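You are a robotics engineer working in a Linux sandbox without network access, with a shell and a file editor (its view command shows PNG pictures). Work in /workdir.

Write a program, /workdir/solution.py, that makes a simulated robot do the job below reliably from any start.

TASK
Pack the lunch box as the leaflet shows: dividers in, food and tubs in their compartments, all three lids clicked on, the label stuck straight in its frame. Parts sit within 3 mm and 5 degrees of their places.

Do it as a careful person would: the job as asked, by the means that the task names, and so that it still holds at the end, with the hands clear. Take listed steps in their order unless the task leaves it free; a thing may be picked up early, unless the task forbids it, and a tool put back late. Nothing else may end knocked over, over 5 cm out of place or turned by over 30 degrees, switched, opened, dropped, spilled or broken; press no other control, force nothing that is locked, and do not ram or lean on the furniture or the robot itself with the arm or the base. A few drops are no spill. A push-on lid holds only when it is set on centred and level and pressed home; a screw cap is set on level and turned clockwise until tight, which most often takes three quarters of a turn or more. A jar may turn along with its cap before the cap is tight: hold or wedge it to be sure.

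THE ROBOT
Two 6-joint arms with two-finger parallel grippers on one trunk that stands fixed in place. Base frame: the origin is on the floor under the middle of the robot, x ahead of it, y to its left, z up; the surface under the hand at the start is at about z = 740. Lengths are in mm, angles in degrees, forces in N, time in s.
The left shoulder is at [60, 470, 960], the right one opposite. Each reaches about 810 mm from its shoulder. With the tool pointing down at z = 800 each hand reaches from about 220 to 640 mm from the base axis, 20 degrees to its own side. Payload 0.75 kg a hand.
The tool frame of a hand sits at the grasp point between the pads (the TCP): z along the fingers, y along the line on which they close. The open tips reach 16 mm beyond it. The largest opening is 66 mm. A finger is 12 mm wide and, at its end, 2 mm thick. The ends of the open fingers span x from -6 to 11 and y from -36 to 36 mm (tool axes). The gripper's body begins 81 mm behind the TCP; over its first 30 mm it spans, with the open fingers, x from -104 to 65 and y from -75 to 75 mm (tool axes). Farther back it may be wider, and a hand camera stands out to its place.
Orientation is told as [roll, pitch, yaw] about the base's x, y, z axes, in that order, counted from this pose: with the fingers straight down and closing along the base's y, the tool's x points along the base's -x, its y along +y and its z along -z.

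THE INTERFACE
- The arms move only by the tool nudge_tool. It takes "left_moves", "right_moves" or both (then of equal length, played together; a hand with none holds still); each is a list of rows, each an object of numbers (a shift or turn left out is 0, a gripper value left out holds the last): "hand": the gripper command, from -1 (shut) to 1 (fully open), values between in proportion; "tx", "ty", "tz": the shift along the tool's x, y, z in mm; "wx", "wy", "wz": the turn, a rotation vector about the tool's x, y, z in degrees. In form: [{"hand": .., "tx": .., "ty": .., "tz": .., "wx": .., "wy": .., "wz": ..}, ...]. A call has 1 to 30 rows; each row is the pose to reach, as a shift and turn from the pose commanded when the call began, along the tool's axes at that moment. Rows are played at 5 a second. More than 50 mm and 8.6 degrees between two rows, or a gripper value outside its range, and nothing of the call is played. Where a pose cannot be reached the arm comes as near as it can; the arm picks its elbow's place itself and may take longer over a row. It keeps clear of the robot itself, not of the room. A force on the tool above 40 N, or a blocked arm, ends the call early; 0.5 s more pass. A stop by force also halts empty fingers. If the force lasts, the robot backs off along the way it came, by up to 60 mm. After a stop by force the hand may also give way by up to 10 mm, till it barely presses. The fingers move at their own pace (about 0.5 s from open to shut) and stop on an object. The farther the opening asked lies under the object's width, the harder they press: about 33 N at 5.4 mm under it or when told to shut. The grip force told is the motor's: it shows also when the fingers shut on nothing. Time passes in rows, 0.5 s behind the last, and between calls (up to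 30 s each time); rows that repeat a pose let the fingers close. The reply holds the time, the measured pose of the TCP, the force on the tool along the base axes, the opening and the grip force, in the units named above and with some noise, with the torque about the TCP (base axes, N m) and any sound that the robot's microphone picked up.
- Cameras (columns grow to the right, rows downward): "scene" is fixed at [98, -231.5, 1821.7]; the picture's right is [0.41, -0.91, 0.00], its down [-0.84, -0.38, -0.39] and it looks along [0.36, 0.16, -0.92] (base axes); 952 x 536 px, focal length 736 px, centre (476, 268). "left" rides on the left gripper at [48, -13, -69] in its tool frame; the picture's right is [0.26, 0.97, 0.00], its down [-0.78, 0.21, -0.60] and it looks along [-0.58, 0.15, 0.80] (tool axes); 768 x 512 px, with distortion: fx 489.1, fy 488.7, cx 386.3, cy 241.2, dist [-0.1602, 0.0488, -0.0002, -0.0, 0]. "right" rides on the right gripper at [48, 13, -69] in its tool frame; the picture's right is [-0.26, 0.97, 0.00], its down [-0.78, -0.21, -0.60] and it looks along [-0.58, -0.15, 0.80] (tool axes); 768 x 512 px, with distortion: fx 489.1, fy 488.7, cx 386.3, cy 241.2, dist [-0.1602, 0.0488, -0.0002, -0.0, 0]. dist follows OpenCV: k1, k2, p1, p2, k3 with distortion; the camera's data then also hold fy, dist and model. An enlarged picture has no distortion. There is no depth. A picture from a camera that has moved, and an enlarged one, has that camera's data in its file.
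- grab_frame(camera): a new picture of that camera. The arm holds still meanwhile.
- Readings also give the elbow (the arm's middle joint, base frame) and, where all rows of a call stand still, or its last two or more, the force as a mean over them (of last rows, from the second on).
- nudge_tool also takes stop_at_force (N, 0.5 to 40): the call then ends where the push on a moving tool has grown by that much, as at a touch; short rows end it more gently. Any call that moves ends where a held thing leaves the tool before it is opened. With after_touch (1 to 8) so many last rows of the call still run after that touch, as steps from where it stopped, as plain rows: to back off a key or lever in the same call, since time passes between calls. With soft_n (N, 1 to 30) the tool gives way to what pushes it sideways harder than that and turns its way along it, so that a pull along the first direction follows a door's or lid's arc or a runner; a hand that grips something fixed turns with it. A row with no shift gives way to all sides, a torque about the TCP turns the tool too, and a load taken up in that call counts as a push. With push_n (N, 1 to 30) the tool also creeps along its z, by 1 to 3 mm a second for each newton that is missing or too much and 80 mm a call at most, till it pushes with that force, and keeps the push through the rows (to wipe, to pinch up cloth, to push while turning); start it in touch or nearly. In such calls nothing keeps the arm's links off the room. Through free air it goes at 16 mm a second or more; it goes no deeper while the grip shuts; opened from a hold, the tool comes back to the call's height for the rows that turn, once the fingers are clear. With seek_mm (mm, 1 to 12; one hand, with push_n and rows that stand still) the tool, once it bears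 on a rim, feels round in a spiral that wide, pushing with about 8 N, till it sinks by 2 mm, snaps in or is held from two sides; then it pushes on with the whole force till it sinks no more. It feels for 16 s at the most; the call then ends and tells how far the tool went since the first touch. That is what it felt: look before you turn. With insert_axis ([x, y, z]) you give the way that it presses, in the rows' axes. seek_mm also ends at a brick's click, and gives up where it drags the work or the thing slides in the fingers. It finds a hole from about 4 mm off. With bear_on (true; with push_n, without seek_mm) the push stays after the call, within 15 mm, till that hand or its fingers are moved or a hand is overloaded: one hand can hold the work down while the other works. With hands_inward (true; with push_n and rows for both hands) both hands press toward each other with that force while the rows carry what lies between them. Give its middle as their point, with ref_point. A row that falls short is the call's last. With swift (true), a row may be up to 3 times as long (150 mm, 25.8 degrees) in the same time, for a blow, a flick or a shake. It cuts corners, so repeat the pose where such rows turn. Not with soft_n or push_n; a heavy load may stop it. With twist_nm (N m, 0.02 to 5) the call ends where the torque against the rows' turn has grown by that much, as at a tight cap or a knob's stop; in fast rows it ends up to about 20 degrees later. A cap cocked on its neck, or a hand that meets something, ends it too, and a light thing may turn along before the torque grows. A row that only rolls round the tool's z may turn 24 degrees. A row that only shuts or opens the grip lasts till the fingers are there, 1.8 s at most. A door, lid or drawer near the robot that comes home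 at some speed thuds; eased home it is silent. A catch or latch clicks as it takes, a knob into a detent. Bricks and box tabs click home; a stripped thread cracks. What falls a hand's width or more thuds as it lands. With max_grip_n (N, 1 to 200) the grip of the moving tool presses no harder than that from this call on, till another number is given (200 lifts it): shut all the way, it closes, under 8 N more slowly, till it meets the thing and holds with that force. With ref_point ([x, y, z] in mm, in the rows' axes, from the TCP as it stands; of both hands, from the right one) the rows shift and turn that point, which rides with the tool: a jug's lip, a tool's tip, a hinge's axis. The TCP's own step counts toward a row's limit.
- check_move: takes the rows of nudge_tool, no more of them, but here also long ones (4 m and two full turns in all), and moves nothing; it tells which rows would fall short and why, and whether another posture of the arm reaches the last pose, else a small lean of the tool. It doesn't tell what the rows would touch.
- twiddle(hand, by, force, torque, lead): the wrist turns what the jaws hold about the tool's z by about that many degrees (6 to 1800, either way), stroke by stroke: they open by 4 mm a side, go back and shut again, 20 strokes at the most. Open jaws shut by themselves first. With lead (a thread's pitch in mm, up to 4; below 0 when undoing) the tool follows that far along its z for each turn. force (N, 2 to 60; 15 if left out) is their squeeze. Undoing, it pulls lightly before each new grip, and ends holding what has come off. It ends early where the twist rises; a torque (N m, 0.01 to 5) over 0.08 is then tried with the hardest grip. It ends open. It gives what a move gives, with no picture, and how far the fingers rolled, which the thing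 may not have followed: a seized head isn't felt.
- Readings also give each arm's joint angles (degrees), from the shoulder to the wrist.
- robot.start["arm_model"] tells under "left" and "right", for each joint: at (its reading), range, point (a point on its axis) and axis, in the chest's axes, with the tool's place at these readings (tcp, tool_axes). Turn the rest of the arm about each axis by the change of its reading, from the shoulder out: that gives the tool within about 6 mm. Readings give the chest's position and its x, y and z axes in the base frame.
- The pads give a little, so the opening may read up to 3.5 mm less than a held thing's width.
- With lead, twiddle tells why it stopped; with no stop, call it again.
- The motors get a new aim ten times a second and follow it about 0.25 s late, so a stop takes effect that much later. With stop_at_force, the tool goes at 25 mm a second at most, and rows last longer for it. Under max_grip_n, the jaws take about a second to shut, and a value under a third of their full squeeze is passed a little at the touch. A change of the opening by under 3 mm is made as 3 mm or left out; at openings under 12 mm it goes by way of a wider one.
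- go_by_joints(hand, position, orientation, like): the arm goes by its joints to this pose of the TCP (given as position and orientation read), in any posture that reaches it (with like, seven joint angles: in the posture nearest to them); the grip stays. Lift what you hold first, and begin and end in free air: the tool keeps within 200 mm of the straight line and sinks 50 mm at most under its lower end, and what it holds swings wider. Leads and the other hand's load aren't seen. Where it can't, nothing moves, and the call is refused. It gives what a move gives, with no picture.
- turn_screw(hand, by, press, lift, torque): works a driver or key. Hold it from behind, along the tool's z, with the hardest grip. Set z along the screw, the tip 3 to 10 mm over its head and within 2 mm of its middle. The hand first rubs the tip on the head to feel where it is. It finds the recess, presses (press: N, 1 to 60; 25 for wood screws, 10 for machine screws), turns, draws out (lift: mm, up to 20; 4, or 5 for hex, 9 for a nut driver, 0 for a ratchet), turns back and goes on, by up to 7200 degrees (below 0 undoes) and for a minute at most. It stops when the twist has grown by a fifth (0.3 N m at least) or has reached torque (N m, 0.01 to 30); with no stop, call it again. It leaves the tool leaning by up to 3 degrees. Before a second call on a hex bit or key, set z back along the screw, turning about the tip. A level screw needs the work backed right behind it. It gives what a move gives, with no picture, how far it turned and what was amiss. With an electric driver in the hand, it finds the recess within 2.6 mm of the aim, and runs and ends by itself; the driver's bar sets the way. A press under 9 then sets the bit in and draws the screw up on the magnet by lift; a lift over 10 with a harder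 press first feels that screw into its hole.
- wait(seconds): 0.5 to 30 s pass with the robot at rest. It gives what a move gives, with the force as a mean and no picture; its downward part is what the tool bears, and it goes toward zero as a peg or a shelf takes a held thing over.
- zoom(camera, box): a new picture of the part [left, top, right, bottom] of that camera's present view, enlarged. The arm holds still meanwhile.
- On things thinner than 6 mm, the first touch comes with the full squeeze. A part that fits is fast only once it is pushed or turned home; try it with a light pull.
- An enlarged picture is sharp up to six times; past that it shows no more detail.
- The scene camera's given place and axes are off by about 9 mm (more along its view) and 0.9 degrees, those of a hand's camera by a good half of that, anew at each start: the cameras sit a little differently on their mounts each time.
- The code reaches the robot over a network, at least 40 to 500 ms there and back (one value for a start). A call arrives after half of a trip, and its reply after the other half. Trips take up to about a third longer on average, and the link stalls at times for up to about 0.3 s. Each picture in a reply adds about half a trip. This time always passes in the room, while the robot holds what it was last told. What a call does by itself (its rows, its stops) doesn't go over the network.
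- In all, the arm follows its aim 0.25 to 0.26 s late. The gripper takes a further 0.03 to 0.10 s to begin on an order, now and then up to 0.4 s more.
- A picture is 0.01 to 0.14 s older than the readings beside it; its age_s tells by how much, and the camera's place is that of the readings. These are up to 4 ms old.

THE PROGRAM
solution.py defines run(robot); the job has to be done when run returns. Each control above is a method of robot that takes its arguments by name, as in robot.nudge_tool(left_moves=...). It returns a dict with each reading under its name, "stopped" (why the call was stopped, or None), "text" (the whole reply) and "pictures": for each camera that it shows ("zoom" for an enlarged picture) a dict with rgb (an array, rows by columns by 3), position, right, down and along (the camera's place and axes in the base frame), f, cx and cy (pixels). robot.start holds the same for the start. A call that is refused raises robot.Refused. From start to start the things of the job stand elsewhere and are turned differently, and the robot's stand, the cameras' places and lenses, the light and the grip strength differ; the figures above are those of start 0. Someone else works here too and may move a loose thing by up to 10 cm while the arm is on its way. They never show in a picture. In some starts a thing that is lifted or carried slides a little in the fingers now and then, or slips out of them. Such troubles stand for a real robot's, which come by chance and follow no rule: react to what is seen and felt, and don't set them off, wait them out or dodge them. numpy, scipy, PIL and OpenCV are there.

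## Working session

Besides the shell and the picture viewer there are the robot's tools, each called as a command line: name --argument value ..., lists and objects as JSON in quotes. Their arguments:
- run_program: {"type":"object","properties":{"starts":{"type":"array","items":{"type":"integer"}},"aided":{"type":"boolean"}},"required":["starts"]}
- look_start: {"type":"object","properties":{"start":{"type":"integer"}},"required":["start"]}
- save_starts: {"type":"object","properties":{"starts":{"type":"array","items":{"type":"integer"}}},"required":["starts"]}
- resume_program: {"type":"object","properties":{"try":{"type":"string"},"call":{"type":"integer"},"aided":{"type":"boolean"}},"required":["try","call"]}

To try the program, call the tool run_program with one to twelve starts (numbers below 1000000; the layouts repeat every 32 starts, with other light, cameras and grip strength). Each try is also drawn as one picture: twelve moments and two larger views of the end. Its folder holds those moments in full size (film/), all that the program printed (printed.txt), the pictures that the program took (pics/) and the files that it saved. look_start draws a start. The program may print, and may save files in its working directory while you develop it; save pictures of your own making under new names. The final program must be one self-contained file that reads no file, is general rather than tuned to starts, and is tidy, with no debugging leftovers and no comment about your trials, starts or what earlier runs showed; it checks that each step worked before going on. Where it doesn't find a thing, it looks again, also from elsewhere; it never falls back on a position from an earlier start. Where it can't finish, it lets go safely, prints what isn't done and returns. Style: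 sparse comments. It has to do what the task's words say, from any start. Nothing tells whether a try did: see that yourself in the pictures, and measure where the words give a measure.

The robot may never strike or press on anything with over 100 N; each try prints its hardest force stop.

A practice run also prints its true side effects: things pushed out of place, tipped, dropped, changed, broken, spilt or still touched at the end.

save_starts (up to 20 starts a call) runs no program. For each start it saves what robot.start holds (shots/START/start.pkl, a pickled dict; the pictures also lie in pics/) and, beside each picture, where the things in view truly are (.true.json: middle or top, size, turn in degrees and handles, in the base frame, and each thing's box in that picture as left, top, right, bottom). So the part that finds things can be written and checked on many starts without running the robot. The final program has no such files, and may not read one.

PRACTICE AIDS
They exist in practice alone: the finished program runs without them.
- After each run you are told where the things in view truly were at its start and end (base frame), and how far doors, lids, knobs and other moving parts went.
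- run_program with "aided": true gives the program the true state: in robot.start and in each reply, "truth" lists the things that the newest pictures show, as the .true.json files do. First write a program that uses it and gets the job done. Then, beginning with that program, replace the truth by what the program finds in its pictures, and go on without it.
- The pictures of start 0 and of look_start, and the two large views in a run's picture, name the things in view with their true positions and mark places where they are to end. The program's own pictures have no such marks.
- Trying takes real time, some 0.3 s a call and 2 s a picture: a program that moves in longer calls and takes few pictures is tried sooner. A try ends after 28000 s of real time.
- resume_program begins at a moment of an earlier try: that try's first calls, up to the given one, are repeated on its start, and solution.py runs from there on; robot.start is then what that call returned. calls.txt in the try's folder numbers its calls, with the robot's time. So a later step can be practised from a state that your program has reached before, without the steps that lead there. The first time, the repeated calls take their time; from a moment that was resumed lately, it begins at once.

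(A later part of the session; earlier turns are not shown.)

```bash
cd /workdir && cat src/30_calib.py src/40_things.py
```

```text
# ---------------------------------------------------------------- calibration

BOX = np.array([123.0, 88.5, 50.0])
RIM = rectangle(BOX[0], BOX[1], BOX[2], 12, 4)
RIM_LINE = frame_marks(BOX[0] - 0.3, BOX[1] - 0.3, BOX[2], 12, 4)


def finger_outline():
    """The edges of the open fingers' last 30 mm that the hand's camera sees against the room, in tool axes."""
    parts, y = [], OPENING / 2
    for s in (-1, 1):
        parts.append(segment([-2.15, s * (y + 0.27), 14], [-11.27, s * (y + 2.71), -12], [-1, 0, 0], 2))
        parts.append(segment([0, s * (y + 0.08), 16], [5, s * (y + 0.08), 16.42], [0, 0, 1], 1))
        parts.append(segment([8.88, s * (y + 2.39), 14], [14.18, s * (y + 13.9), -12], [0.3, s, 0], 2))
    return joined(parts)


def signed_distance(mask):
    mask = mask.astype(np.uint8)
    return cv2.distanceTransform(1 - mask, cv2.DIST_L2, 5) - cv2.distanceTransform(mask, cv2.DIST_L2, 5)


def dark_mask(view):
    level = cv2.blur(view.rgb.max(2), (3, 3))
    return cv2.dilate((level < 0.27 * np.percentile(level, 80)).astype(np.uint8), np.ones((5, 5))) > 0


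def best_shifts(view, image, outline, reach, turn, count=1):
    """The poses of the camera that best lay an outline on the picture's edges, by trying all."""
    smooth = cv2.GaussianBlur(image, (0, 0), 3.5)
    clear = cv2.erode((~view.hidden).astype(np.uint8), np.ones((11, 11)), borderValue=0)
    clear[[0, -1]] = clear[:, [0, -1]] = 0
    grad = [cv2.Sobel(smooth, cv2.CV_32F, 1 - k, k) * clear for k in (0, 1)]
    cap = np.percentile(np.hypot(*grad), 98.5)
    shifts = np.array(list(itertools.product(np.arange(-reach, reach + 1, 4), repeat=2)))
    found = []
    for roll, ahead in itertools.product(np.arange(-turn, turn + 0.1, 1.5), np.array([-1.5, 0, 1.5]) * turn):
        pose = view.pose * Pose([0, 0, ahead], rz(roll))
        uv = view.project(outline[0], pose)
        normal = view.edges(image, outline, 1, 0, pose)[2]
        col, row = np.moveaxis(np.clip(np.round(uv + shifts[:, None]), 0, view.size - 1).astype(int), -1, 0)
        score = np.clip(-grad[0][row, col] * normal[:, 0] - grad[1][row, col] * normal[:, 1], -cap / 2, cap).sum(1)
        du, dv = np.degrees(shifts[score.argmax()] / view.f)
        found.append((score.max(), pose * Pose(R=rot([dv, -du, 0]))))
    return [pose for _, pose in sorted(found, key=lambda entry: -entry[0])[:count]]


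def fit_camera(view, image, outline, least, reaches, sigma):
    """The camera's pose from known edges: pose, information, points on an edge, points in sight."""
    start = view.pose
    x, info, hits, in_sight = fit_edges(
        [(view, image, least, lambda y: placed(start * start.nudged(y).inv(), outline))], sigma, reaches)
    return start.nudged(x), info, hits, in_sight


def rim_outline(box, eye):
    """The rim's outer edge, less the sides that are seen from outside and so have no clear edge."""
    rim = placed(box, RIM)
    return rim[:, ((eye - rim[0]) * rim[1]).sum(1) < 0]


def softened(info, shift, turn):
    """A square root of a pose's information, given that the pose itself is only known so well."""
    floor = np.diag(np.repeat([shift, turn], 3) ** 2)
    return np.linalg.cholesky(np.linalg.inv(np.linalg.inv(info + 1e-6 * np.eye(6)) + floor)).T


def table_tint(view, box):
    """The camera's colour cast, from the grey table round the box."""
    points = box(joined(rectangle(BOX[0] + d, BOX[1] + d, 0, 0, 4) for d in (20, 35, 50, 70))[0])
    uv = view.project(points[view.shows(points)])
    colours = np.column_stack([view.sample(view.rgb[..., k], uv) for k in range(3)])
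    colours = colours[(colours.max(1) > 0.45 * np.percentile(colours.max(1), 75)) & (colours.min(1) < 245)]
    tints = colours / colours.mean(1, keepdims=True)
    tint = np.median(tints, 0)
    for _ in range(4):
        distance = np.abs(tints - tint).max(1)
        tint = np.median(tints[distance <= np.percentile(distance, 50)], 0)
    return tint * view.white / np.mean(tint * view.white)


def sight_rim(view, box, reach=0, turn=0.0):
    """Where the camera is if the box stands as given: pose and information, or None."""
    outline, start, best = rim_outline(box, view.pose.p), view.pose, (0, None)
    for guess in best_shifts(view, view.grey, outline, reach, turn, 4) if reach else [start]:
        view.pose = guess
        view.pose = fit_camera(view, view.grey, outline, 3, (12, 6), [6, 6, 6, 1.2, 1.2, 1.2])[0]
        pose, info, hits, in_sight = fit_camera(view, view.grey, outline, 3, (4, 2), [15, 15, 15, 3, 3, 3])
        if hits > max(35, 0.75 * in_sight, best[0]):
            best = (hits, (pose, info))
    view.pose = start
    return best[1]


class Calibration:
    """Joint offsets, camera mounts and the box's pose, from pictures of the box's rim and of the fingers."""
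    ARM_SIGMA = [1.5, 0.3, 0.3, 2.5, 2.0, 3.0, 1.0, 6, 6, 6, 0.7, 0.7, 0.7]

    def __init__(self, arms, box):
        self.arms, self.box = arms, box
        self.first_box = box
        self.x = np.zeros(29)
        self.sightings, self.mounts, self.tints = {}, {}, {}

    def apply(self, x):
        for arm, part in zip(self.arms, (x[:13], x[13:26])):
            arm.offset = arm.calibrated = part[:6]
            arm.rise, arm.mount = part[6], arm.told_mount.nudged(part[7:])
        self.box = self.first_box.nudged(np.r_[x[26:28], 0, 0, 0, x[28]])

    def errors(self, x):
        self.apply(x)
        errors = []
        for (arm, _), (q, seen, axes, weight) in self.sightings.items():
            error = seen.to(self.box.inv() * arm.forward(q) * arm.mount)
            errors.append(weight @ np.r_[axes @ error[:3], axes @ error[3:]])
        return np.array(errors + [weight @ seen.to(arm.mount) for arm, (seen, weight) in self.mounts.items()])

    def update(self):
        self.x = solve(lambda x: self.errors(x).ravel(), self.x, 2 * self.ARM_SIGMA + [20, 20, 2], scale=3.0)[0]
        self.apply(self.x)

    def see_fingers(self, arm, pictures):
        """The fingers are what stays dark in all pictures."""
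        view, outline = View(pictures[0], arm.told_mount), finger_outline()
        level = np.max([picture["rgb"].max(2) for picture in pictures], 0).astype(np.float32)
        cut = 0.55 * np.percentile(level, 80)
        distance, sigma = signed_distance(cv2.blur(level, (3, 3)) < cut), [6, 6, 6, 0.7, 0.7, 0.7]
        x = np.zeros(6)
        for scale in (40.0, 10.0, 3.0):
            x = solve(lambda y: view.sample(distance, view.project(outline[0], arm.told_mount.nudged(y)), 0) / scale,
                      x, sigma, scale=1.0, rounds=8)[0]
        view.pose = arm.told_mount.nudged(x)
        pose, info, hits, _ = fit_camera(view, -np.minimum(level, 1.25 * cut), outline, 4, (5, 3, 2), sigma)
        if hits < 0.7 * outline.shape[1]:
            raise Failed("the %s hand's camera doesn't make out the fingers" % arm.side)
        self.mounts[arm] = (pose, softened(info, 0.1, 0.07))

    def see_box(self, arm, key, q, picture, reach, turn):
        view = View(picture, arm.forward(q) * arm.mount)
        view.hidden = dark_mask(view)
        seen = sight_rim(view, self.box, reach, turn)
        self.sightings.pop((arm, key), None)
        if seen:
            self.tints[arm, key] = table_tint(View(picture, seen[0]), self.box)
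            self.sightings[arm, key] = (q, self.box.inv() * seen[0], self.box.R, softened(4 * seen[1], 0.25, 0.08))

    def fit(self, arm, shots):
        """Returns how many of the pictures agree with the result."""
        self.see_fingers(arm, [picture for _, picture in shots])
        self.update()
        for reach, turn in ((108, 7.5), (40, 3.0), (0, 0)):
            for key, (q, picture) in enumerate(shots):
                self.see_box(arm, key, q, picture, reach, turn)
            self.update()
        tints = sorted((tint for key, tint in self.tints.items() if key[0] is arm), key=lambda tint: tint[0] / tint[2])
        arm.white = tints[len(tints) // 3] if tints else arm.white
        errors = np.linalg.norm(self.errors(self.x), axis=1)
        return sum(key[0] is arm and error < 12 for key, error in zip(self.sightings, errors))

    def stations(self, arm, count):
        """Postures that show the box and between them tell most about the arm."""
        def camera(q, x):
            return arm.told(q + x[:6]) * arm.told_mount.nudged(x[6:])

        options, target = [], self.box.p + UP * 40
        outward = bearing(target - arm.shoulder)
        for turn, pitch, roll, distance in itertools.product((-120, -80, -40, 0, 40, 80, 120), (-35, -15, 5, 25),
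                                                             (-22, 0, 22), (230, 300, 380, 450)):
            R = rz(outward + turn) @ ry(pitch) @ rx(roll) @ DOWNWARD
            sight = R @ arm.told_mount.R @ unit([0, -0.2, 1])
            tool = Pose(target - distance * sight - R @ arm.told_mount.p, R)
            q = arm.joints(tool, None, 20, 12)
            if q is None or q[4] < 25 or tool.p[2] < TABLE + 150 or tool.p[0] > self.box.p[0] + 90:
                continue
            if sight[2] > -0.56 or norm(tool.p[:2] - arm.shoulder[:2]) < 200:
                continue
            base = camera(q, np.zeros(12))
            J = np.column_stack([base.to(camera(q, step)) / 0.01 for step in 0.01 * np.eye(12)])
            options.append((q, J * np.repeat([1, 4], 3)[:, None] * 230 / distance))
        info, chosen = np.diag(1 / np.delete(self.ARM_SIGMA, 6) ** 2), []
        for _ in range(min(count, len(options))):
            best = max(range(len(options)), key=lambda k: np.linalg.slogdet(info + options[k][1].T @ options[k][1])[1])
            q, J = options.pop(best)
            info += J.T @ J
            chosen.append(q)
        return sorted(chosen, key=lambda q: q[5])

    def run(self, arm, count=7):
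        shots = []
        for q in self.stations(arm, count):
            arm.swing(q, gap=OPENING)
            if not shots:
                arm.feel_play()
            arm.relax()
            picture = arm.picture()
            shots.append((arm.q, picture))
        return self.fit(arm, shots) >= count - 2


def find_box(view):
    """The box in a wide view: an evenly bright rectangle of its size with darker ground all round."""
    step = 3.0
    top, seen, grid = view.flat(view.grey, (430, -100), (330, 480), TABLE + BOX[2], step)
    top = np.log(top + 5)
    ground = np.median(top[seen & (top > np.percentile(top[seen], 45))])
    rough = np.abs(top - cv2.medianBlur(top, 5))
    top = np.clip(top - ground, -0.1, 0.45)
    offsets = np.stack(np.meshgrid(*[np.arange(-56, 57) * step] * 2, 0, indexing="ij"), -1)[:, :, 0]
    best = (-np.inf, None)
    for yaw in range(-135, 45, 3):
        beyond = (np.abs(offsets @ rz(yaw))[..., :2] - BOX[:2]).max(-1)
        inner, band, outer = (np.float32(m / m.sum()) for m in
                              (beyond < -25, (beyond < 0) & (beyond >= -9), (beyond > 3) & (beyond < 20)))
        score = cv2.filter2D(top, -1, (inner + band) / 2 - outer) - 12 * cv2.filter2D(rough, -1, inner)
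        if score.max() > best[0]:
            best = (score.max(), standing(*grid.reshape(-1, 3)[score.argmax(), :2], TABLE, yaw))
    return best[1] if best[0] > 0.05 else None


# ---------------------------------------------------------------- things

FLOOR = 4.0
TRAY = np.array([144.0, 84.5, 12.0])
LYING = np.array([6.0, 6.0, 0.01, 0.01, 0.01, 8.0])


def block(xs, ys, zs):
    return np.array(list(itertools.product(xs, ys, zs)), float)


def turned(*rings):
    return np.vstack([circle(radius, z, 48)[0] for radius, z in rings])


def lump(a, b, height, power, upright):
    """A superellipsoid."""
    ring = circle(1, 0, 48)[0]
    ring = ring / (np.abs(ring) ** power).sum(1, keepdims=True) ** (1 / power) * [a, b, 0]
    return np.vstack([ring * (1 - abs(t) ** upright) ** (1 / upright) + UP * (1 + t) * height / 2
                      for t in np.sin(np.linspace(-1.45, 1.45, 13))])


def silhouette(hull, eye, step):
    """The outline of a convex body, seen from a place."""
    middle = hull.mean(0)
    sight = unit(middle - eye)
    side = unit(np.cross(sight, [0.3, 0.9, 0.1]))
    flat = (hull - eye) @ np.array([side, np.cross(sight, side)]).T * (norm(middle - eye) / ((hull - eye) @ sight))[:, None]
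    order = cv2.convexHull(np.float32(flat), returnPoints=False).ravel()
    order = np.r_[order, order[0]]
    way = np.r_[0, np.cumsum(np.linalg.norm(np.diff(flat[order], axis=0), axis=1))]
    marks = np.arange(step / 2, way[-1], step)
    points = np.column_stack([np.interp(marks, way, hull[order, k]) for k in range(3)])
    along = unit(np.diff(hull[order], axis=0))[np.searchsorted(way, marks) - 1]
    outward = unit(np.cross(along, points - eye))
    outward *= np.sign(((points - middle) * outward).sum(1))[:, None]
    return np.stack([points, outward, np.cross(unit(points - eye), outward)])


class Kind:
    """A convex shape that stands on its origin and is gripped across its y.

    colour: red against the table's brightness, green over red and blue over red, then how far each of these and its
    mottling may stray. channels: the mix of colours in which it
    is brighter than its ground, by at least contrast. marks: edges to use in place of its silhouette. rough: how far
    its true outline strays, in mm. width: the opening that the fingers read on it.
    """

    def __init__(self, name, hull, colour=None, channels=(0, 0, -1), contrast=0.2, marks=None, rough=1.0,
                 round=False, squeeze=200.0, hold=14.0, width=2.0):
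        self.name, self.hull, self.colour, self.channels, self.contrast = name, hull, colour, channels, contrast
        self.marks, self.rough, self.round, self.squeeze, self.hold = marks, rough, round, squeeze, hold
        self.half, self.height = np.ptp(hull[:, :2], axis=0) / 2, hull[:, 2].max()
        self.corner = 0.0 if len(hull) == 8 else self.half[1] * (1.0 if round else 0.6)
        self.level = self.height / 2 if marks is None else marks[0, 0, 2]
        self.boxed, self.width = self, width

    def outline(self, pose, eye):
        """In the thing's own axes."""
        if self.marks is not None:
            return self.marks
        return silhouette(self.hull, pose.inv()(eye), 1.0 + self.half[0] / 60)

    def image(self, rgb, brightness):
        return rgb @ np.float32(self.channels) / np.float32(brightness * self.contrast)

    def traced(self, view, pose):
        """The pose nearby at which the outline lies on the picture's edges, or None."""
        pose, fitting, visible = fit_pose(self, pose, [view], reach=2.5)
        dbg("      traced", self.name, pose.p, "%.1f fit %.2f vis %.2f like %.2f" % (pose.yaw, fitting, visible, self.likeness(view, pose)), truth_of("", pose.p))
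        needed = 0.8 if self is LABEL else 0.3 + 0.3 / self.rough ** 2
        return pose if fitting > needed and visible > 0.2 else None

    def likeness(self, view, pose):
        """How well the colour at a pose suits this kind, from 0 to 1."""
        ring = circle(1, 0, 16)[0] * np.r_[self.half, 0]
        points = pose(np.vstack([ring * part for part in (0.5, 0.6, 0.7)]) + UP * 0.85 * self.height)
        uv = view.project(points[view.shows(points)])
        if self.colour is None or len(uv) < 8:
            return float(self.colour is None)
        colours = np.array([view.sample(view.rgb[..., k], uv) for k in range(3)]) + 3
        r, g, b = np.median(colours, 1)
        mottle = np.divide(*np.percentile(colours.sum(0), (85, 15)))
        miss = np.log(np.array([r / view.brightness, g / r, b / r, mottle]) / (*self.colour[0], 1)) / self.colour[1]
        return float(np.exp(-0.5 * miss @ miss))


class Divider(Kind):
    """Known by its bright top face and its ends."""

    def __init__(self, name, length):
        a = length / 2
        super().__init__(name, block((-a, a), (-1.5, 1.5), (0, 40)), ((0.6, 0.39, 0.23), (0.6, 0.35, 0.6, 9)), (1, -1, 0),
                         0.1, rectangle(a, 1.5, 40, 0.7, 2.5), hold=28)

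    def outline(self, pose, eye):
        sides = silhouette(self.hull, pose.inv()(eye), 1.5)
        return joined([self.marks, sides[:, (np.abs(sides[0, :, 0]) > self.half[0] - 0.01) & (sides[0, :, 2] > 5)]])


class Crumbed(Kind):
    """Known by how vivid it is, which its shadow doesn't change."""

    def image(self, rgb, brightness):
        return vividness(rgb, 2, brightness) / 0.25


class Glazed(Kind):
    """Known by its upper half, since the lower one mirrors the ground."""

    def outline(self, pose, eye):
        return silhouette(self.hull[self.hull[:, 2] > 0.51 * self.height], pose.inv()(eye), 1.5)


class ClearLid(Kind):
    """Its edges are bright or dark by what they mirror, so only their direction counts."""

    def outline(self, pose, eye):
        return joined([self.marks, silhouette(self.hull * 0.965, pose.inv()(eye), 1.5)])

    def traced(self, view, pose):
        down, across = np.gradient(cv2.GaussianBlur(self.image(view.rgb, view.brightness), (0, 0), 1.5))
        lines = np.dstack([down ** 2 - across ** 2, -2 * down * across]) / (down ** 2 + across ** 2 + 0.015)[..., None]
        lines = cv2.GaussianBlur(lines, (0, 0), 1.2) * ~view.hidden[..., None]
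        points, _, along = placed(pose, self.outline(pose, view.pose.p))
        u, v = unit(view.project(points + along) - view.project(points)).T
        steps = np.arange(-12, 12.1, 0.75)
        shifts = block(steps, steps, range(-3, 4))
        met = cv2.remap(lines, np.float32(view.project(points + shifts[:, None])), None, cv2.INTER_LINEAR)
        scores = (met * np.column_stack([u * u - v * v, 2 * u * v])).sum(2).mean(1)
        shift = shifts[scores.argmax()]
        dbg("      traced", shift, "%.2f of %.2f" % (scores.max(), view.shows(points + shift).mean()))
        return pose.shifted(shift * [1, 1, 0]) if scores.max() > 0.48 * max(0.4, view.shows(points + shift).mean()) else None


class Lidded(Kind):
    """A clear lid over the box, known by being cooler in colour than all round it."""

    def __init__(self, name, hull, hold):
        super().__init__(name, hull, rough=1.3, round=True, squeeze=12.0, hold=hold, width=55.2)
        self.level = self.height - 5.5

    def outline(self, pose, eye):
        return silhouette(self.hull[self.hull[:, 2] >= self.height - 11], pose.inv()(eye), 1.5)

    def image(self, rgb, brightness):
        return -vividness(rgb, 2, brightness) / 0.05


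class Band(Kind):
    """The label's red band, without its lettering."""

    def image(self, rgb, brightness):
        return cv2.morphologyEx(vividness(rgb, 1, brightness), cv2.MORPH_CLOSE, np.ones((9, 9))).clip(0.15) / 0.25


def vividness(rgb, channel, brightness):
    return (rgb[..., 0] - rgb[..., channel]) / (rgb[..., 0] + rgb[..., channel] + np.float32(0.1 * brightness))


LONG = Divider("long divider", 239)
SHORT = Divider("short divider", 170)
CROQUETTE = Crumbed("croquette", lump(34, 26.2, 28.5, 2.5, 2.8) + [0.6, -1.1, 0], ((1.11, 0.57, 0.19), (0.4, 0.25, 0.6, 2)),
                    rough=3, squeeze=4.0, width=43.2)
RIB = Glazed("rib", lump(31.1, 19.4, 29, 4.7, 3.9) + [0.2, 0.2, 0], ((0.44, 0.53, 0.49), (0.5, 0.4, 0.5, 3)),
             rough=2, squeeze=4.0, width=36.0)
BITE = Crumbed("chicken bite", lump(17.9, 17.9, 27, 2, 2.7), ((0.82, 0.48, 0.21), (0.4, 0.25, 0.6, 2)),
               rough=3, round=True, squeeze=4.0, width=31.8)
ROLL = Kind("rice roll", turned((18.5, 0), (18.5, 22)), ((1.38, 1, 1), (0.3, 0.1, 0.12, 1.5)), (0, 0, 1),
            marks=circle(17.7, 22, 80), round=True, squeeze=4.0, hold=15, width=32.5)
RADISH = Kind("radish tub", turned((22, 0), (25, 30)), ((1.45, 1.05, 0.94), (0.3, 0.1, 0.2, 0.3)), (0, 1, -1), 0.08,
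              circle(24.8, 30, 100), round=True, squeeze=8.0, hold=22, width=47.5)
SAUCE = Kind("sauce tub", RADISH.hull, ((0.64, 0.36, 0.28), (0.5, 0.35, 0.5, 1)), (1, -0.5, -0.5), 0.1,
             RADISH.marks, round=True, squeeze=8.0, hold=22, width=47.5)
TUB_LID = ClearLid("tub lid", turned((29, 0), (29, 11)), ((1.03, 1, 1), (0.25, 0.06, 0.08, 0.2)), (0.33, 0.34, 0.33), 0.03,
                   circle(25.7, 10.5, 100), rough=1.3, round=True, squeeze=12.0, hold=7, width=55.2)
TUB_LID.boxed = Lidded("tub lid", TUB_LID.hull, TUB_LID.hold)
CAPPED_TUB = Lidded("closed tub", turned((22, 0), (29, 24), (29, 35)), 31)
BIG_LID = Kind("big lid", block((-127, 127), (-92.5, 92.5), (0, 12)), None, (0, 0.3, 0.7), 0.12, frame_marks(32.3, 42.3, 12),
               hold=20, width=13.1)
LABEL = Kind("label", block((-25, 25), (-35, 35), (0, 0.2)), ((1.43, 1, 1), (0.35, 0.12, 0.15, 9)), (1, 0, 0),
             marks=rectangle(25, 35, 0, 1.5, 1.5))
BAND = Band("band", block((-25, 25), (-8.55, 8.55), (0, 0.2)), marks=rectangle(25, 8.55, 0, 1, 1))
CLOSED_BOX = Kind("box", block((-127, 127), (-92.5, 92.5), (0, 53.5)), None, BIG_LID.channels, BIG_LID.contrast,
                  frame_marks(32.3, 42.3, 53.5))
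LUNCH_BOX = Kind("box", block((-123, 123), (-88.5, 88.5), (0, 50)), None, (0.33, 0.34, 0.33), 0.12, RIM_LINE)


class Thing:
    """Its place is in the box's axes; so is its seat, once it lies in the box."""

    def __init__(self, kind, x=0.0, y=0.0, z=FLOOR, yaw=0.0):
        self.kind, self.place = kind, standing(x, y, z, yaw)
        self.box = self.seat = self.last = None
        self.tries = self.placings = self.limit = 0

    @property
    def pose(self):
        return self.box.pose * self.seat if self.box else self.seat

    @property
    def slotted(self):
        return bool(self.box) and isinstance(self.kind, Divider)

    @property
    def look(self):
        return self.kind.boxed if self.box else self.kind

    def put(self, pose, box=None):
        self.box, self.seat = box, box.pose.inv() * pose if box else pose

    def lose(self, where=None):
        self.last = self.pose if where is None else Pose(where, (self.pose or self.last).R)
        self.put(None)

    def miss(self):
        """How far it lies from its place, in mm and in degrees."""
        if not self.box or self.slotted:
            return (0, 0) if self.box else (np.inf, np.inf)
        return norm((self.seat.p - self.place.p)[:2]), abs(wrap(self.seat.yaw - self.place.yaw, 180)) * (not self.kind.round)


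def search(view, kind, centre, half, floor, yaw=0.0, turn=90.0, expected=False):
    """Likely poses of a thing that stands within a rectangle of the table, each with a score of at most 1.

    Where the thing is expected, its colour counts for less and nearness to the middle for a little.
    """
    step, found, eye = 1.5, [], view.pose.p
    half = np.broadcast_to(half, 2)
    counts = np.ceil(half / 90).astype(int)
    tile = half / counts
    reach = int(norm(kind.half) / step) + 16
    yaws = [0] if kind.round else yaw + np.linspace(-turn, turn, 2 * int(turn * kind.half.max() / kind.rough / 130) + 3)
    image = kind.image(view.rgb, view.brightness)
    # Squaring a direction makes it the same as its opposite.
    power = 2 if isinstance(kind, ClearLid) else 1
    for index in itertools.product(*map(range, counts)):
        middle = np.r_[centre[:2] - half + (2 * np.array(index) + 1) * tile, floor + kind.level]
        top, seen, grid = view.flat(image, middle[:2], tile + reach * step, middle[2], step)
        seen = np.float32(cv2.erode(seen.view(np.uint8), np.ones((3, 3))))
        if not seen.any():
            continue
        blur = max(0.8, 0.6 * kind.rough)
        slope = np.dstack(np.gradient(cv2.GaussianBlur(top, (0, 0), blur))) @ np.complex64([1, 1j])
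        slope = (slope / (np.abs(slope) + 0.2 / blur)) ** power * seen
        best, best_yaw = np.zeros(top.shape), np.zeros(top.shape)
        for angle in yaws:
            pose = standing(*middle[:2], floor, angle)
            outline = placed(pose, kind.outline(pose, eye))
            points, beside, ahead = (eye + (p - eye) * (middle[2] - eye[2]) / (p[:, 2:] - eye[2])
                                     for p in (outline[0], outline[0] + outline[1], outline[0] + outline[2]))
            outward = np.cross(unit(ahead - points), UP)
            inward = (outward @ [1, 1j, 0] * np.sign(((points - beside) * outward).sum(1))) ** power
            ends = np.abs(outline[1] @ pose.R[:, 0]) > 0.5
            weight = (1 + ends * len(ends) / max(1, ends.sum()) * isinstance(kind, Divider))
            kernel = np.zeros((3, 2 * reach + 1, 2 * reach + 1), np.float32)
            cells = tuple(np.clip(np.round((points - middle)[:, :2] / step).astype(int) + reach, 0, 2 * reach).T)
            for layer, values in zip(kernel, (inward.real, inward.imag, 1)):
                np.add.at(layer, cells, values * weight / weight.sum())
            score = cv2.filter2D(slope.real.copy(), -1, kernel[0]) + cv2.filter2D(slope.imag.copy(), -1, kernel[1])
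            score /= np.sqrt(np.maximum(cv2.filter2D(seen, -1, kernel[2]), 0.2))
            best_yaw[score > best] = angle
            best = np.maximum(best, score)
        best -= 0.05 * expected * (((grid - middle)[..., :2] / tile) ** 2).sum(-1)
        peaks = (best == cv2.dilate(best, np.ones((7, 7)))) & (best > 0.15)
        for i, j in np.argwhere(peaks[reach:-reach, reach:-reach]) + reach:
            pose = standing(*grid[i, j, :2], floor, best_yaw[i, j])
            found.append((best[i, j] * max(0.35 * expected, kind.likeness(view, pose)) ** 0.5, pose))
    return sorted(found, key=lambda entry: -entry[0])


def fit_pose(kind, pose, views, sigma=LYING, reach=5.0, pivot=None):
    """Lays a thing's outline on the pictures; sigma is in the axes of the pivot, or else the thing's own.

    Returns the pose, the share of the outline in sight that lies on an edge, and the share in sight.
    """
    pivot = pivot or pose
    rest = pivot.inv() * pose

    def moved(x):
        return pivot * Pose(x[:3], rot(x[3:6])) * rest

    def grown(outline, x):
        return placed(moved(x), np.stack([outline[0] + x[6] * outline[1], outline[1], outline[2]]))

    scale = max(view.pixels_per_mm(pose.p) for view in views)
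    images = [cv2.GaussianBlur(kind.image(view.rgb, view.brightness), (0, 0), max(0.5, 0.2 * kind.rough * scale))
              for view in views]
    sigma = np.r_[sigma[:3], np.multiply(sigma[3:], 0.001 if kind.round else 1), 0.1 * kind.rough]
    x, least = np.zeros(7), 0.3 / max(1.0, 0.25 * kind.rough * scale)
    for mm in (reach, max(reach / 2, kind.rough), kind.rough, kind.rough):
        outlines = [kind.outline(moved(x), view.pose.p) for view in views]
        parts = [(view, image, least, lambda y, outline=outline: grown(outline, y))
                 for view, image, outline in zip(views, images, outlines)]
        x, _, hits, in_sight = fit_edges(parts, sigma, [max(2.0, round(mm * scale))], x, max(0.6, 0.6 * (kind.rough - 1) * scale))
    dbg('      fit', kind.name, x, hits, in_sight) if globals().get('VERBOSE') else 0
    return moved(x), hits / max(in_sight, 10), in_sight / sum(outline.shape[1] for outline in outlines)
```

```bash
cd /workdir && cat src/50_plan.py src/60_cell.py
```

```text
# ---------------------------------------------------------------- room and grasps

PAD = np.array([3.0, 0.0, 11.0])
HAND_BODY = [((-32, 28), (-75, 75), (-105, -81)), ((-45, 40), (-45, 45), (-215, -105)), ((38, 62), (-25, 25), (-84, -60)),
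             ((-104, -45), (-24, 24), (-135, -97))]


def finger(gap, side, depths):
    return np.vstack([block(np.linspace(-1.45 - 0.35 * t, 8.47 + 0.2 * t, 4),
                            side * (gap / 2 + np.array([0.094 * t, 1.5 + 0.44 * min(t, 58)])), [16 - t]) for t in depths])


@functools.lru_cache(64)
def hand_points(gap):
    """Points on the hand's surface, in tool axes."""
    depths = np.r_[0:48:1.5, 48:98:7]
    body = [block(*(np.linspace(a, b, int((b - a) / 25) + 2) for a, b in part)) for part in HAND_BODY]
    return np.vstack([finger(gap, 1, depths), finger(gap, -1, depths)] + body)


def arm_parts(arm, q):
    """The arm as convex bodies."""
    tool, q = arm.forward(q), q + arm.offset
    elbow = arm.shoulder + arm.upper * (rz(arm.sense * q[0]) @ ry(q[1] + arm.crook))[:, 2]
    cube = block(*[(-38, 38)] * 3)
    return ([tool(finger(arm.width, side, np.arange(0, 98, 4))) for side in (1, -1)]
            + [tool(np.vstack([block((-15, 0, 21), side * (arm.width / 2 + np.array([0.08 * (16 - z), 16, 31])), [z])
                               for z in (-30, -55, -81)])) for side in (1, -1)]
            + [tool(block(*part)) for part in HAND_BODY]
            + [np.vstack([elbow + cube, end + cube]) for end in (arm.shoulder, tool([0, 0, -arm.hand]))])


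class Solid:
    """A block that stands on the origin of its pose; corner rounds its upright edges and bevel its level ones."""

    def __init__(self, pose, a, b, height, corner=0.0, bevel=0.0):
        self.pose, self.half = pose * Pose([0, 0, height / 2]), np.array([a, b, height / 2])
        self.corner, self.bevel = corner, bevel

    def distance(self, points):
        d = np.abs((points - self.pose.p) @ self.pose.R) - self.half + [self.corner, self.corner, self.bevel]
        out = np.maximum(d, 0)
        flat = np.hypot(out[..., 0], out[..., 1]) + np.minimum(d[..., :2].max(-1), 0) - self.corner + self.bevel
        return np.hypot(np.maximum(flat, 0), out[..., 2]) + np.minimum(np.maximum(flat, d[..., 2]), 0) - self.bevel

    def corners(self):
        return self.pose(block(*[(-h, h) for h in self.half]))


PLATFORM = Solid(standing(-124, 0, 0), 300, 650, 862)


def solid_of(kind, pose):
    return Solid(pose, *kind.half, kind.height, kind.corner, 11.0 * (kind.rough > 1.5))


def walls(pose, a, b, height, thickness):
    return ([Solid(pose * Pose([s * (a - thickness / 2), 0, 0]), thickness / 2, b, height) for s in (1, -1)]
            + [Solid(pose * Pose([0, s * (b - thickness / 2), 0]), a, thickness / 2, height) for s in (1, -1)])


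def clearance(poses, points, solids, most=30.0):
    """For each pose, how near its points come to any of the solids."""
    cloud = np.array([pose(points) for pose in poses])
    least = np.full(len(poses), most)
    for solid in solids:
        extent = np.abs(solid.pose.R) @ solid.half + most
        low = cloud[..., 2].min(0) < solid.pose.p[2] + extent[2]
        if low.any():
            near = (np.abs(cloud[:, low, :2] - solid.pose.p[:2]) < extent[:2]).all(-1).any(1)
            least[near] = np.minimum(least[near], solid.distance(cloud[near][:, low]).min(1))
    return least


@functools.lru_cache(None)
def grasps(kind):
    """Tool poses in the thing's axes, each as (cost, on taking it, once it hangs in the fingers)."""
    spots, rolls, pitches = [(0, 0, 0, 0), (1.5, 0, 3, 0), (4, 0, 5.5, 0)], [0], range(-40, 41, 10)
    upright = kind in (LONG, SHORT)
    if kind in (TUB_LID, CAPPED_TUB, RADISH, SAUCE):
        spots, pitches = spots[:1 if kind.rough > 1 else 3], [*pitches, -35, 35, -45, 45]
    elif upright:
        spots = [(abs(x) / 25, x, 0, 0) for x in ((0, -40, 40) if kind is LONG else (-24, 24))]
        rolls, pitches = [0, -4, 4, -8, 8, -13, 13, -18, 18, -24, 24, -30, 30], range(-30, 31, 10)
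    elif kind is BIG_LID:
        spots, pitches = [(0, x, 0, 90) for x in (-80, 80)], range(-30, 31, 10)
    elif kind.rough > 1.5:
        rolls = [0, -12, 12, -23, 23] if kind.round else [0, -6, 6]
    options = []
    for (cost, x, z, yaw), pitch, roll in itertools.product(spots, pitches, rolls):
        if abs(roll) * z > 100:
            continue
        rise = abs(roll) / (5 if upright else 9) + min(abs(pitch) / 14, 2.1) * (kind is TUB_LID)
        taking = standing(x, 0, kind.hold + z + rise, yaw) * Pose(R=rx(roll) @ ry(pitch) @ DOWNWARD) * Pose(-PAD)
        hanging = standing(x, 0, kind.hold) * Pose(R=ry(pitch) @ DOWNWARD) * Pose(-PAD) if upright else taking
        cost += (pitch / 15) ** 2 + abs(pitch) / 20 + abs(roll) * (1 if upright else (1 + z) / 8)
        options.append((cost, taking, hanging))
    return sorted(options, key=lambda entry: entry[0])


def turns(kind, pose):
    return [pose * Pose(R=rz(angle)) for angle in range(0, 360, 15 if kind.round else 180)]


def reach_cost(arm, tool, rise):
    """What speaks against a posture, and its joint angles; None where the tool can't be there and rise from it."""
    span = max(norm(tool.up(z)([0, 0, -arm.hand]) - arm.shoulder) for z in (0, rise))
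    spare = arm.upper + arm.fore - span
    q = arm.joints(tool, None, 4, np.array([8, 1, 8, 8, 8, 8])) if 4 < spare < 385 else None
    if q is None or q[4] < 15:
        return None
    return max(0, 30 - spare) ** 2 / 120 + max(0, 70 - spare) / 25 + (q[5] / 140) ** 4 + (q[3] / 60) ** 2, q


def stances(arm, poses, grasp, points, solids, soft):
    """The poses of a thing at which this grasp is possible, as (cost, pose, joint angles)."""
    options = [(pose, reach_cost(arm, pose * grasp, TABLE + 65 - pose.p[2])) for pose in poses]
    options = [(pose, *found) for pose, found in options if found]
    if not options:
        return []
    tools = [pose * grasp for pose, _, _ in options]
    room, far = clearance(tools, points, solids, 8.0), clearance(tools, points, soft, 15.0)
    return [(cost + 0.5 * max(0, 5 - r) ** 2 + (15 - f) / 10, pose, q)
            for (pose, cost, q), r, f in zip(options, room, far) if r > -0.7]


class Plan:
    """One arm takes a thing and sets it down at the pose end. The tool's poses are in the thing's axes."""

    def __init__(self, cost, arm, taking, hanging, end, gap):
        self.cost, self.arm, self.taking, self.hanging, self.end, self.gap = cost, arm, taking, hanging, end, gap


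def grip_width(kind):
    """The opening at which the fingers touch a thing."""
    return 14.0 if kind is BIG_LID else min(2 * kind.half[1], kind.width + 3.5 - (kind.rough > 1.5))


def best_plan(arms, kind, start, end, solids, soft, margins=(7, 4.5), dislike=None):
    """The cheapest way to bring a thing from start to end; margins are the fingers' play on each side as they take it."""
    best, narrow = None, hand_points(min(OPENING, grip_width(kind) + 2))
    near = norm(start.p - end.p) < 15
    for (cost, taking, hanging), arm in itertools.product(grasps(kind), arms):
        if best and cost > best.cost:
            break
        ends = [entry for entry in stances(arm, turns(kind, end), hanging, narrow, solids, soft)
                if not best or cost + entry[0] < best.cost]
        lean = 180 - hanging.tilt
        for extra, margin in enumerate(margins if ends else ()):
            gap = min(OPENING, grip_width(kind) + 2 * margin)
            low = max(0, 3.2 - taking(hand_points(gap))[:, 2].min())
            starts = stances(arm, turns(kind, start), taking, np.vstack([hand_points(gap), narrow]), solids, soft)
            for (a, first, p), (b, last, q) in itertools.product(starts, ends):
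                total = cost + 1.5 * extra + 2 * low ** 2 + a + b + abs(p[5] - q[5]) / 120 * (1 + lean / 8)
                total += (dislike(arm, q) if dislike else 0) + 4 * (near and abs(p[5] - q[5]) > 12)
                if not best or total < best.cost:
                    turn = start.inv() * first
                    total += 3 * (kind in (CROQUETTE, RIB) and abs(wrap(last.yaw - turn.yaw - end.yaw)) > 90)
                    if not best or total < best.cost:
                        best = Plan(total, arm, turn * taking, turn * hanging, last * turn.inv(), gap)
            if starts and not low and min(entry[0] for entry in starts) < 1.5:
                break
    return best


# ---------------------------------------------------------------- seeing and moving

# Where to look first: the middle and half size of a part of the table, counted from the box.
ZONES = [((235, 0), (115, 250), (LONG, SHORT)), ((-40, 365), (150, 195), (CROQUETTE, RIB, BITE, ROLL)),
         ((195, 210), (225, 135), (SAUCE, RADISH, TUB_LID)), ((215, 445), (205, 125), (SAUCE, RADISH, TUB_LID)),
         ((85, -295), (200, 120), (LABEL, BIG_LID))]
CARRY = TABLE + 64
FLOORS = {LONG: 6.0, SHORT: 6.0, CROQUETTE: FLOOR, RIB: FLOOR, BITE: FLOOR, ROLL: FLOOR, LABEL: 75.5}


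class Cell:
    """The robot with its calibrated cameras, and what it knows of the things."""

    def __init__(self, robot, things):
        self.robot, self.things = robot, things
        self.right, self.left = self.arms = [Arm(robot, "right"), Arm(robot, "left")]
        self.scene_pose = told_pose(robot.start["pictures"]["scene"])
        self.scene_white = np.ones(3)
        self.wide = self.home = self.tray = None
        self.box = Thing(LUNCH_BOX)
        self.fixtures, self.leaflet = [], []

    def of_kind(self, *kinds):
        return [thing for thing in self.things if thing.kind in kinds]

    def solids(self, *without):
        solids = self.fixtures + [PLATFORM]
        if self.box.kind is CLOSED_BOX:
            solids += [solid_of(CLOSED_BOX, self.box.pose)]
            solids += [Solid(self.box.pose * Pose([x, 0, CLOSED_BOX.height]), 7, 42, 16) for x in (-80, 80)]
        elif self.box.pose:
            solids += walls(self.box.pose, *BOX, 3)
        if self.tray:
            solids += walls(self.tray, *TRAY, 5)
        return solids + [solid_of(thing.kind, thing.pose) for thing in self.things if thing.pose and thing not in without]

    def route(self, arm, start, end, points, load):
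        """A way by the joints that keeps these points of the tool clear of everything."""
        solids = self.solids(load) + [Solid(standing(0, 0, 0), 2000, 2000, TABLE)]
        if self.box.pose:
            solids.append(solid_of(LUNCH_BOX, self.box.pose))
        needed = clearance([arm.forward(start), arm.forward(end)], points, solids, 22.0).min() - 2
        for lift in (0, 1.5, 3, 5, 8, 12, 18, 26):
            path = arm.arc(start, end, lift)
            between = [(p + q) / 2 for p, q in zip([start] + path, path)]
            if clearance([arm.forward(q) for q in path + between], points, solids).min() >= needed:
                break
        return path

    def aloft(self, arm, q, points, level):
        """The posture above q in which these points of the tool clear a level, drawn in as far as that takes."""
        pose = arm.forward(q)
        rise = level - pose(points)[:, 2].min()
        if rise < 3:
            return q
        inward = unit((arm.shoulder - pose.p) * [1, 1, 0])
        for back in range(0, 200, 3):
            high = arm.joints(pose.up(rise).shifted(inward * back), q, 2, 1)
            if high is not None:
                return high
        raise Failed("the %s hand can't rise" % arm.side)

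    def travel(self, arm, goal, load=None, held=None, gap=None, level=CARRY):
        """Rises, goes by the joints and comes down on a pose or posture; held is the load's pose in tool axes."""
        end = arm.joints(goal, None, 1, 1) if isinstance(goal, Pose) else goal
        if end is None:
            raise Failed("the %s hand can't reach its place" % arm.side)
        points = hand_points(round(max(arm.gap, arm.width, gap or 0)))
        if load:
            points = np.vstack([points, held(surface(load.kind))])
        first, last = (self.aloft(arm, q, points, level) for q in (arm.q, end))
        rise, way = arm.line(arm.forward(first), 100), self.route(arm, first, last, points, load)
        far = [q for q in way if norm(arm.forward(q).p - arm.forward(last).p) > 110]
        done = True
        # Rows are relative, so a long way ends well off its aim unless its last part starts from new readings.
        if len(far) > 4 and goal is not end:
            done = arm.track(rise + self.route(arm, first, far[-1], points, load), gap)
            dbg("      way", arm.forward(far[-1]).to(arm.pose))
            rise, way = [], self.route(arm, arm.q, last, points, load)
        descent = arm.line(arm.forward(end), 90, last) if last is not end else []
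        if not (done and arm.track(rise + way + descent, gap)) or norm(arm.pose.p - arm.forward(end).p) > 30:
            raise Mishap("the %s hand was stopped on its way" % arm.side)
        dbg("      came", arm.forward(end).to(arm.pose)) if goal is not end else 0

    def park(self, arm, posture=READY):
        arm.offset = arm.calibrated
        for _ in range(3):
            if np.abs(arm.q - posture).max() < 4:
                return
            try:
                self.travel(arm, posture, level=CARRY + 15)
            except Mishap as mishap:
                dbg("   mishap", mishap)
                continue

    def masked(self, view, own=None):
        for arm in self.arms:
            for part in arm_parts(arm, arm.q)[:4 if arm is own else None]:
                view.hide(part, 5 if own else 4 * view.pixels_per_mm(part[0]))
        if not own:
            dark = cv2.morphologyEx(np.uint8(view.rgb.max(2) < 0.62 * view.brightness), cv2.MORPH_CLOSE, np.ones((11, 11)))
            view.hidden &= cv2.dilate(dark, np.ones((7, 7))) > 0
        return view

    def covering(self, arm, q):
        """The share of the big lid's frame that the arm would hide from the scene camera."""
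        frame, covered = self.wide.project(self.box.pose.up(55)(BIG_LID.marks[0, ::12]), self.scene_pose), set()
        for part in arm_parts(arm, q):
            hull = cv2.convexHull(np.float32(self.wide.project(part, self.scene_pose)))
            covered |= {k for k, uv in enumerate(frame) if cv2.pointPolygonTest(hull, tuple(uv), False) > 0}
        return len(covered) / len(frame)

    def scene(self, centre=None, half=None):
        """The scene camera's view, enlarged round a place if one is given."""
        if centre is not None:
            a, b = np.broadcast_to(half, 2)
            uv = self.wide.project(block((-a, a), (-b, b), (0, 60)) + np.r_[centre[:2], TABLE], self.scene_pose)
            uv = np.clip(uv, 0, self.wide.size)
            if np.ptp(uv, axis=0).min() > 20:
                reply = self.robot.zoom(camera="scene", box=[int(v) for v in np.r_[uv.min(0), uv.max(0)]])
                view = View(reply["pictures"]["zoom"], self.scene_pose, self.scene_white)
                return self.masked(view)
        self.wide = View(self.robot.grab_frame(camera="scene")["pictures"]["scene"], self.scene_pose, self.scene_white)
        return self.masked(self.wide)

    def glance(self, arm):
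        picture = arm.picture()
        return self.masked(View(picture, arm.pose * arm.mount, arm.white), arm)

    def trimmed_glance(self, arm, *covers):
        """A glance, after which the arm's offsets suit its present posture by what it sees of the rim and the dividers."""
        view = self.glance(arm)
        blocked, start = view.hidden.copy(), view.pose
        for points in covers:
            view.hide(points, 10)
        red, grey = (cv2.GaussianBlur(image, (0, 0), 1.0) for image in
                     (vividness(view.rgb, 1, view.brightness) / 0.3, view.grey / (0.08 * view.brightness)))
        marks = [(grey, rim_outline(self.box.pose, start.p))]
        for thing in self.things:
            if thing.slotted:
                marks.append((red, placed(thing.pose, silhouette(thing.kind.hull, thing.pose.inv()(start.p), 3.0))))
            elif thing.box:
                view.hide(thing.pose(thing.kind.hull), 8)
        parts = [(view, image, 0.25, lambda y, outline=outline: placed(start * (arm.forward(arm.q + y) * arm.mount).inv(), outline))
                 for image, outline in marks]
        x, _, hits, in_sight = fit_edges(parts, [0.35, 0.25, 0.3, 0.7, 0.7, 0.7], (28, 14, 6, 3), slack=1.5)
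        dbg("   trim", arm.pose.to(arm.forward(arm.q + x)), hits, in_sight)
        if hits > max(25, 0.25 * in_sight):
            arm.offset = arm.offset + x
        view.pose, view.hidden = arm.pose * arm.mount, blocked
        return view

    def scene_on_box(self, box):
        """Where the scene camera is if the box stands as given, or None."""
        close = self.scene(box.p, 160).ridges(5, box.p, 0.15)
        rim, sigma = placed(box, RIM_LINE), [9, 9, 16, 0.5, 0.5, 0.7]
        close.pose = best_shifts(close, close.grey, rim, 48, 3.0)[0]
        pose, _, hits, in_sight = fit_camera(close, close.grey, rim, 0.01, (12, 6, 3, 2, 2), sigma)
        dbg("   scene", self.scene_pose.to(pose), hits, in_sight)
        return pose if hits > 0.8 * max(in_sight, 200) else None

    def calibrate(self):
        for arm in self.arms:
            self.park(arm, ASIDE)
        for _ in range(4):
            box = find_box(self.scene())
            before = box and self.scene_on_box(box)
            if not before:
                continue
            self.scene_white = table_tint(self.wide, box)
            self.box.put(box)
            calibration, agreed = Calibration(self.arms, box), True
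            for arm in self.arms:
                agreed = calibration.run(arm) and agreed
                self.park(arm, ASIDE)
            dbg("calibration", calibration.x, np.linalg.norm(calibration.errors(calibration.x), axis=1), calibration.apply(calibration.x), [a.play for a in self.arms])
            after = self.scene_on_box(box)
            rim = box(RIM[0])
            if agreed and after and np.abs((before.inv()(rim) - after.inv()(rim))[:, :2]).max() < 1.5:
                self.box.put(calibration.box)
                self.home = calibration.box.p
                self.scene_pose = calibration.box * box.inv() * after
                return
        raise Failed("the cameras couldn't be calibrated on the box")

    def taken(self, kind, pose, by):
        """Whether another thing is known to stand there."""
        others = [thing for thing in self.things
                  if thing.pose and thing is not by and not thing.slotted and abs(thing.pose.p[2] - pose.p[2]) < 15]
        return any(Solid(thing.pose, *thing.kind.half, 100, thing.kind.corner).distance(pose.p + 20 * UP)
                   < max(10, kind.half[1] / 3) for thing in others)

    def sight(self, view, thing, candidates):
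        """The first of a search's candidates that is free and fits the thing's outline, or None."""
        for score, pose in candidates[:8]:
            pose = score > 0.22 and not self.taken(thing.look, pose, thing) and thing.look.traced(view, pose)
            if pose:
                return pose
        return None

    def resight(self, view, thing, reach, turn):
        """Corrects the pose of a thing that stands about where it did. Returns whether it is seen."""
        pose = self.sight(view, thing, search(view, thing.look, thing.pose.p, reach, thing.pose.p[2], thing.pose.yaw, turn, True))
        if pose:
            thing.put(Pose(pose.p, thing.pose.R) if thing.kind.round or not turn else pose, thing.box)
        return bool(pose)

    def resight_box(self, view, reach, turn, enough=0.78):
        """The same for the box, which is known by thin bright lines and more likely than not stands where it did."""
        kind, before = self.box.kind, self.box.pose
        view = view.ridges(5, before.p, 0.15 * (kind is LUNCH_BOX))
        guesses = [before] + [pose for _, pose in search(view, kind, before.p, reach, TABLE, before.yaw, turn)[:3]]
        fits = [fit_pose(kind, guess, [view], reach=2.5) for guess in guesses]
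        pose, fitting, visible = max(fits, key=lambda fit: fit[1] * (fit[2] > 0.2) - norm(fit[0].p - before.p) / (20 * reach))
        dbg("      sight box", pose.p, "%.1f score 1 fit %.2f vis %.2f" % (pose.yaw, fitting, visible), truth_of("cream"))
        if fitting > 0.78 and visible > 0.2:
            self.box.put(standing(*pose.p[:2], TABLE, pose.yaw))
        return fitting > enough and visible > 0.2

    def box_view(self):
        return self.scene(self.box.pose.p, 105 + 35 * np.abs(self.box.pose.R[:2, 0]))

    def track_box(self):
        """A close view of the box; finds it anew if it has been moved."""
        for attempt in range(4):
            view = self.box_view()
            if self.resight_box(view, 12, 4):
                return view
            for arm in self.arms * (attempt == 1):
                self.park(arm, ASIDE)
            self.resight_box(self.scene(self.box.pose.p, 260), 130, 50)
        raise Failed("the box isn't to be found")

    def floor_at(self, p):
        for pose, half in ((self.box.pose, BOX), (self.tray, TRAY)):
            if pose and (np.abs(pose.inv()(p))[:2] < half[:2]).all():
                return TABLE + FLOOR
        return TABLE

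    def seek(self, view, thing, centre, half):
        """Looks for a lost thing in a view. Returns whether it is found."""
        kind = thing.kind
        floor = TABLE + FLOORS.get(kind, 0.0) * (kind in (LONG, SHORT, LABEL))
        pose = self.sight(view, thing, search(view, kind, centre, half, floor, thing.last.yaw if thing.last else -90))
        if not pose:
            return False
        sight = pose(UP * kind.level) - view.pose.p
        pose = pose.shifted(sight * (max(floor, self.floor_at(pose.p)) - floor) / sight[2])
        inside = (np.abs(self.box.pose.inv()(pose.p))[:2] < BOX[:2]).all()
        thing.put(pose, self.box if inside else None)
        return True

    def find(self, thing):
        """Looks round where a thing was last seen and where its kind is laid out, then with the arms elsewhere."""
        areas = [(thing.last.p, np.array([130, 130]))] if thing.last else []
        areas += [(self.home[:2] + shift, np.add(half, 60)) for shift, half, kinds in ZONES if thing.kind in kinds]
        for posture in (READY, ASIDE):
            for arm in self.arms:
                self.park(arm, posture)
            for centre, half in areas:
                if self.seek(self.scene(centre, half + thing.kind.half[0]), thing, centre, half):
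                    return
        raise Failed("the %s isn't to be found" % thing.kind.name)

    def update(self, thing):
        """Makes sure of where a loose thing and its neighbours stand."""
        centre = thing.pose.p
        view = self.scene(centre, 130)
        for other in self.things:
            if other.pose and not other.box and norm((other.pose.p - centre)[:2]) < 110:
                if view.shows(other.pose(other.kind.hull)).mean() > 0.9 and not self.resight(view, other, 6, 4):
                    other.lose()
        for other in self.things:
            if not other.pose:
                self.find(other)

    def survey(self):
        for shift, half, kinds in ZONES:
            centre, half = self.home[:2] + shift, np.array(half, float)
            view = self.scene(centre, half + 25)
            for kind in kinds:
                missing = [thing for thing in self.of_kind(kind) if not thing.pose]
                candidates = missing and search(view, kind, centre, half, TABLE + FLOORS.get(kind, 0.0), -90,
                                                30 if isinstance(kind, Divider) else 90)
                for thing in missing:
                    thing.put(self.sight(view, thing, candidates))
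        self.furnish()

    def furnish(self):
        """Places the tray, the rack, the leaflet and the dispenser by the things that they hold."""
        food = [thing.pose.p[:2] for thing in self.of_kind(CROQUETTE, RIB, BITE, ROLL) if thing.pose]
        if len(food) > 4:
            centre, size, angle = cv2.minAreaRect(np.float32(food))
            self.tray = standing(*centre, TABLE, angle + 90 * (size[0] < size[1]))
        dividers = [thing.pose for thing in self.of_kind(LONG, SHORT) if thing.pose]
        if dividers:
            middle = np.mean([pose.p for pose in dividers], 0)
            self.fixtures.append(Solid(standing(*middle[:2], TABLE, dividers[0].yaw), 72, 50, 17))
            back = max(pose.p[0] for pose in dividers) + 60
            self.leaflet = [Solid(Pose([back, middle[1], TABLE], ry(15)) * Pose([50, 0, 0]), 50, 270, 320)]
        label = self.of_kind(LABEL)[0]
        if label.pose:
            if label.pose.R[0, 1] < 0:
                label.put(label.pose * Pose(R=rz(180)))
            self.fixtures.append(Solid(label.pose * Pose([0, 53, TABLE - label.pose.p[2]]), 59, 55, 75))


def surface(kind):
    """Points on a thing's surface."""
    if len(kind.hull) > 8:
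        return kind.hull[::2]
    return block(*(np.linspace(-h, h, int(h / 8) + 2) for h in kind.half), (0, kind.height))
```

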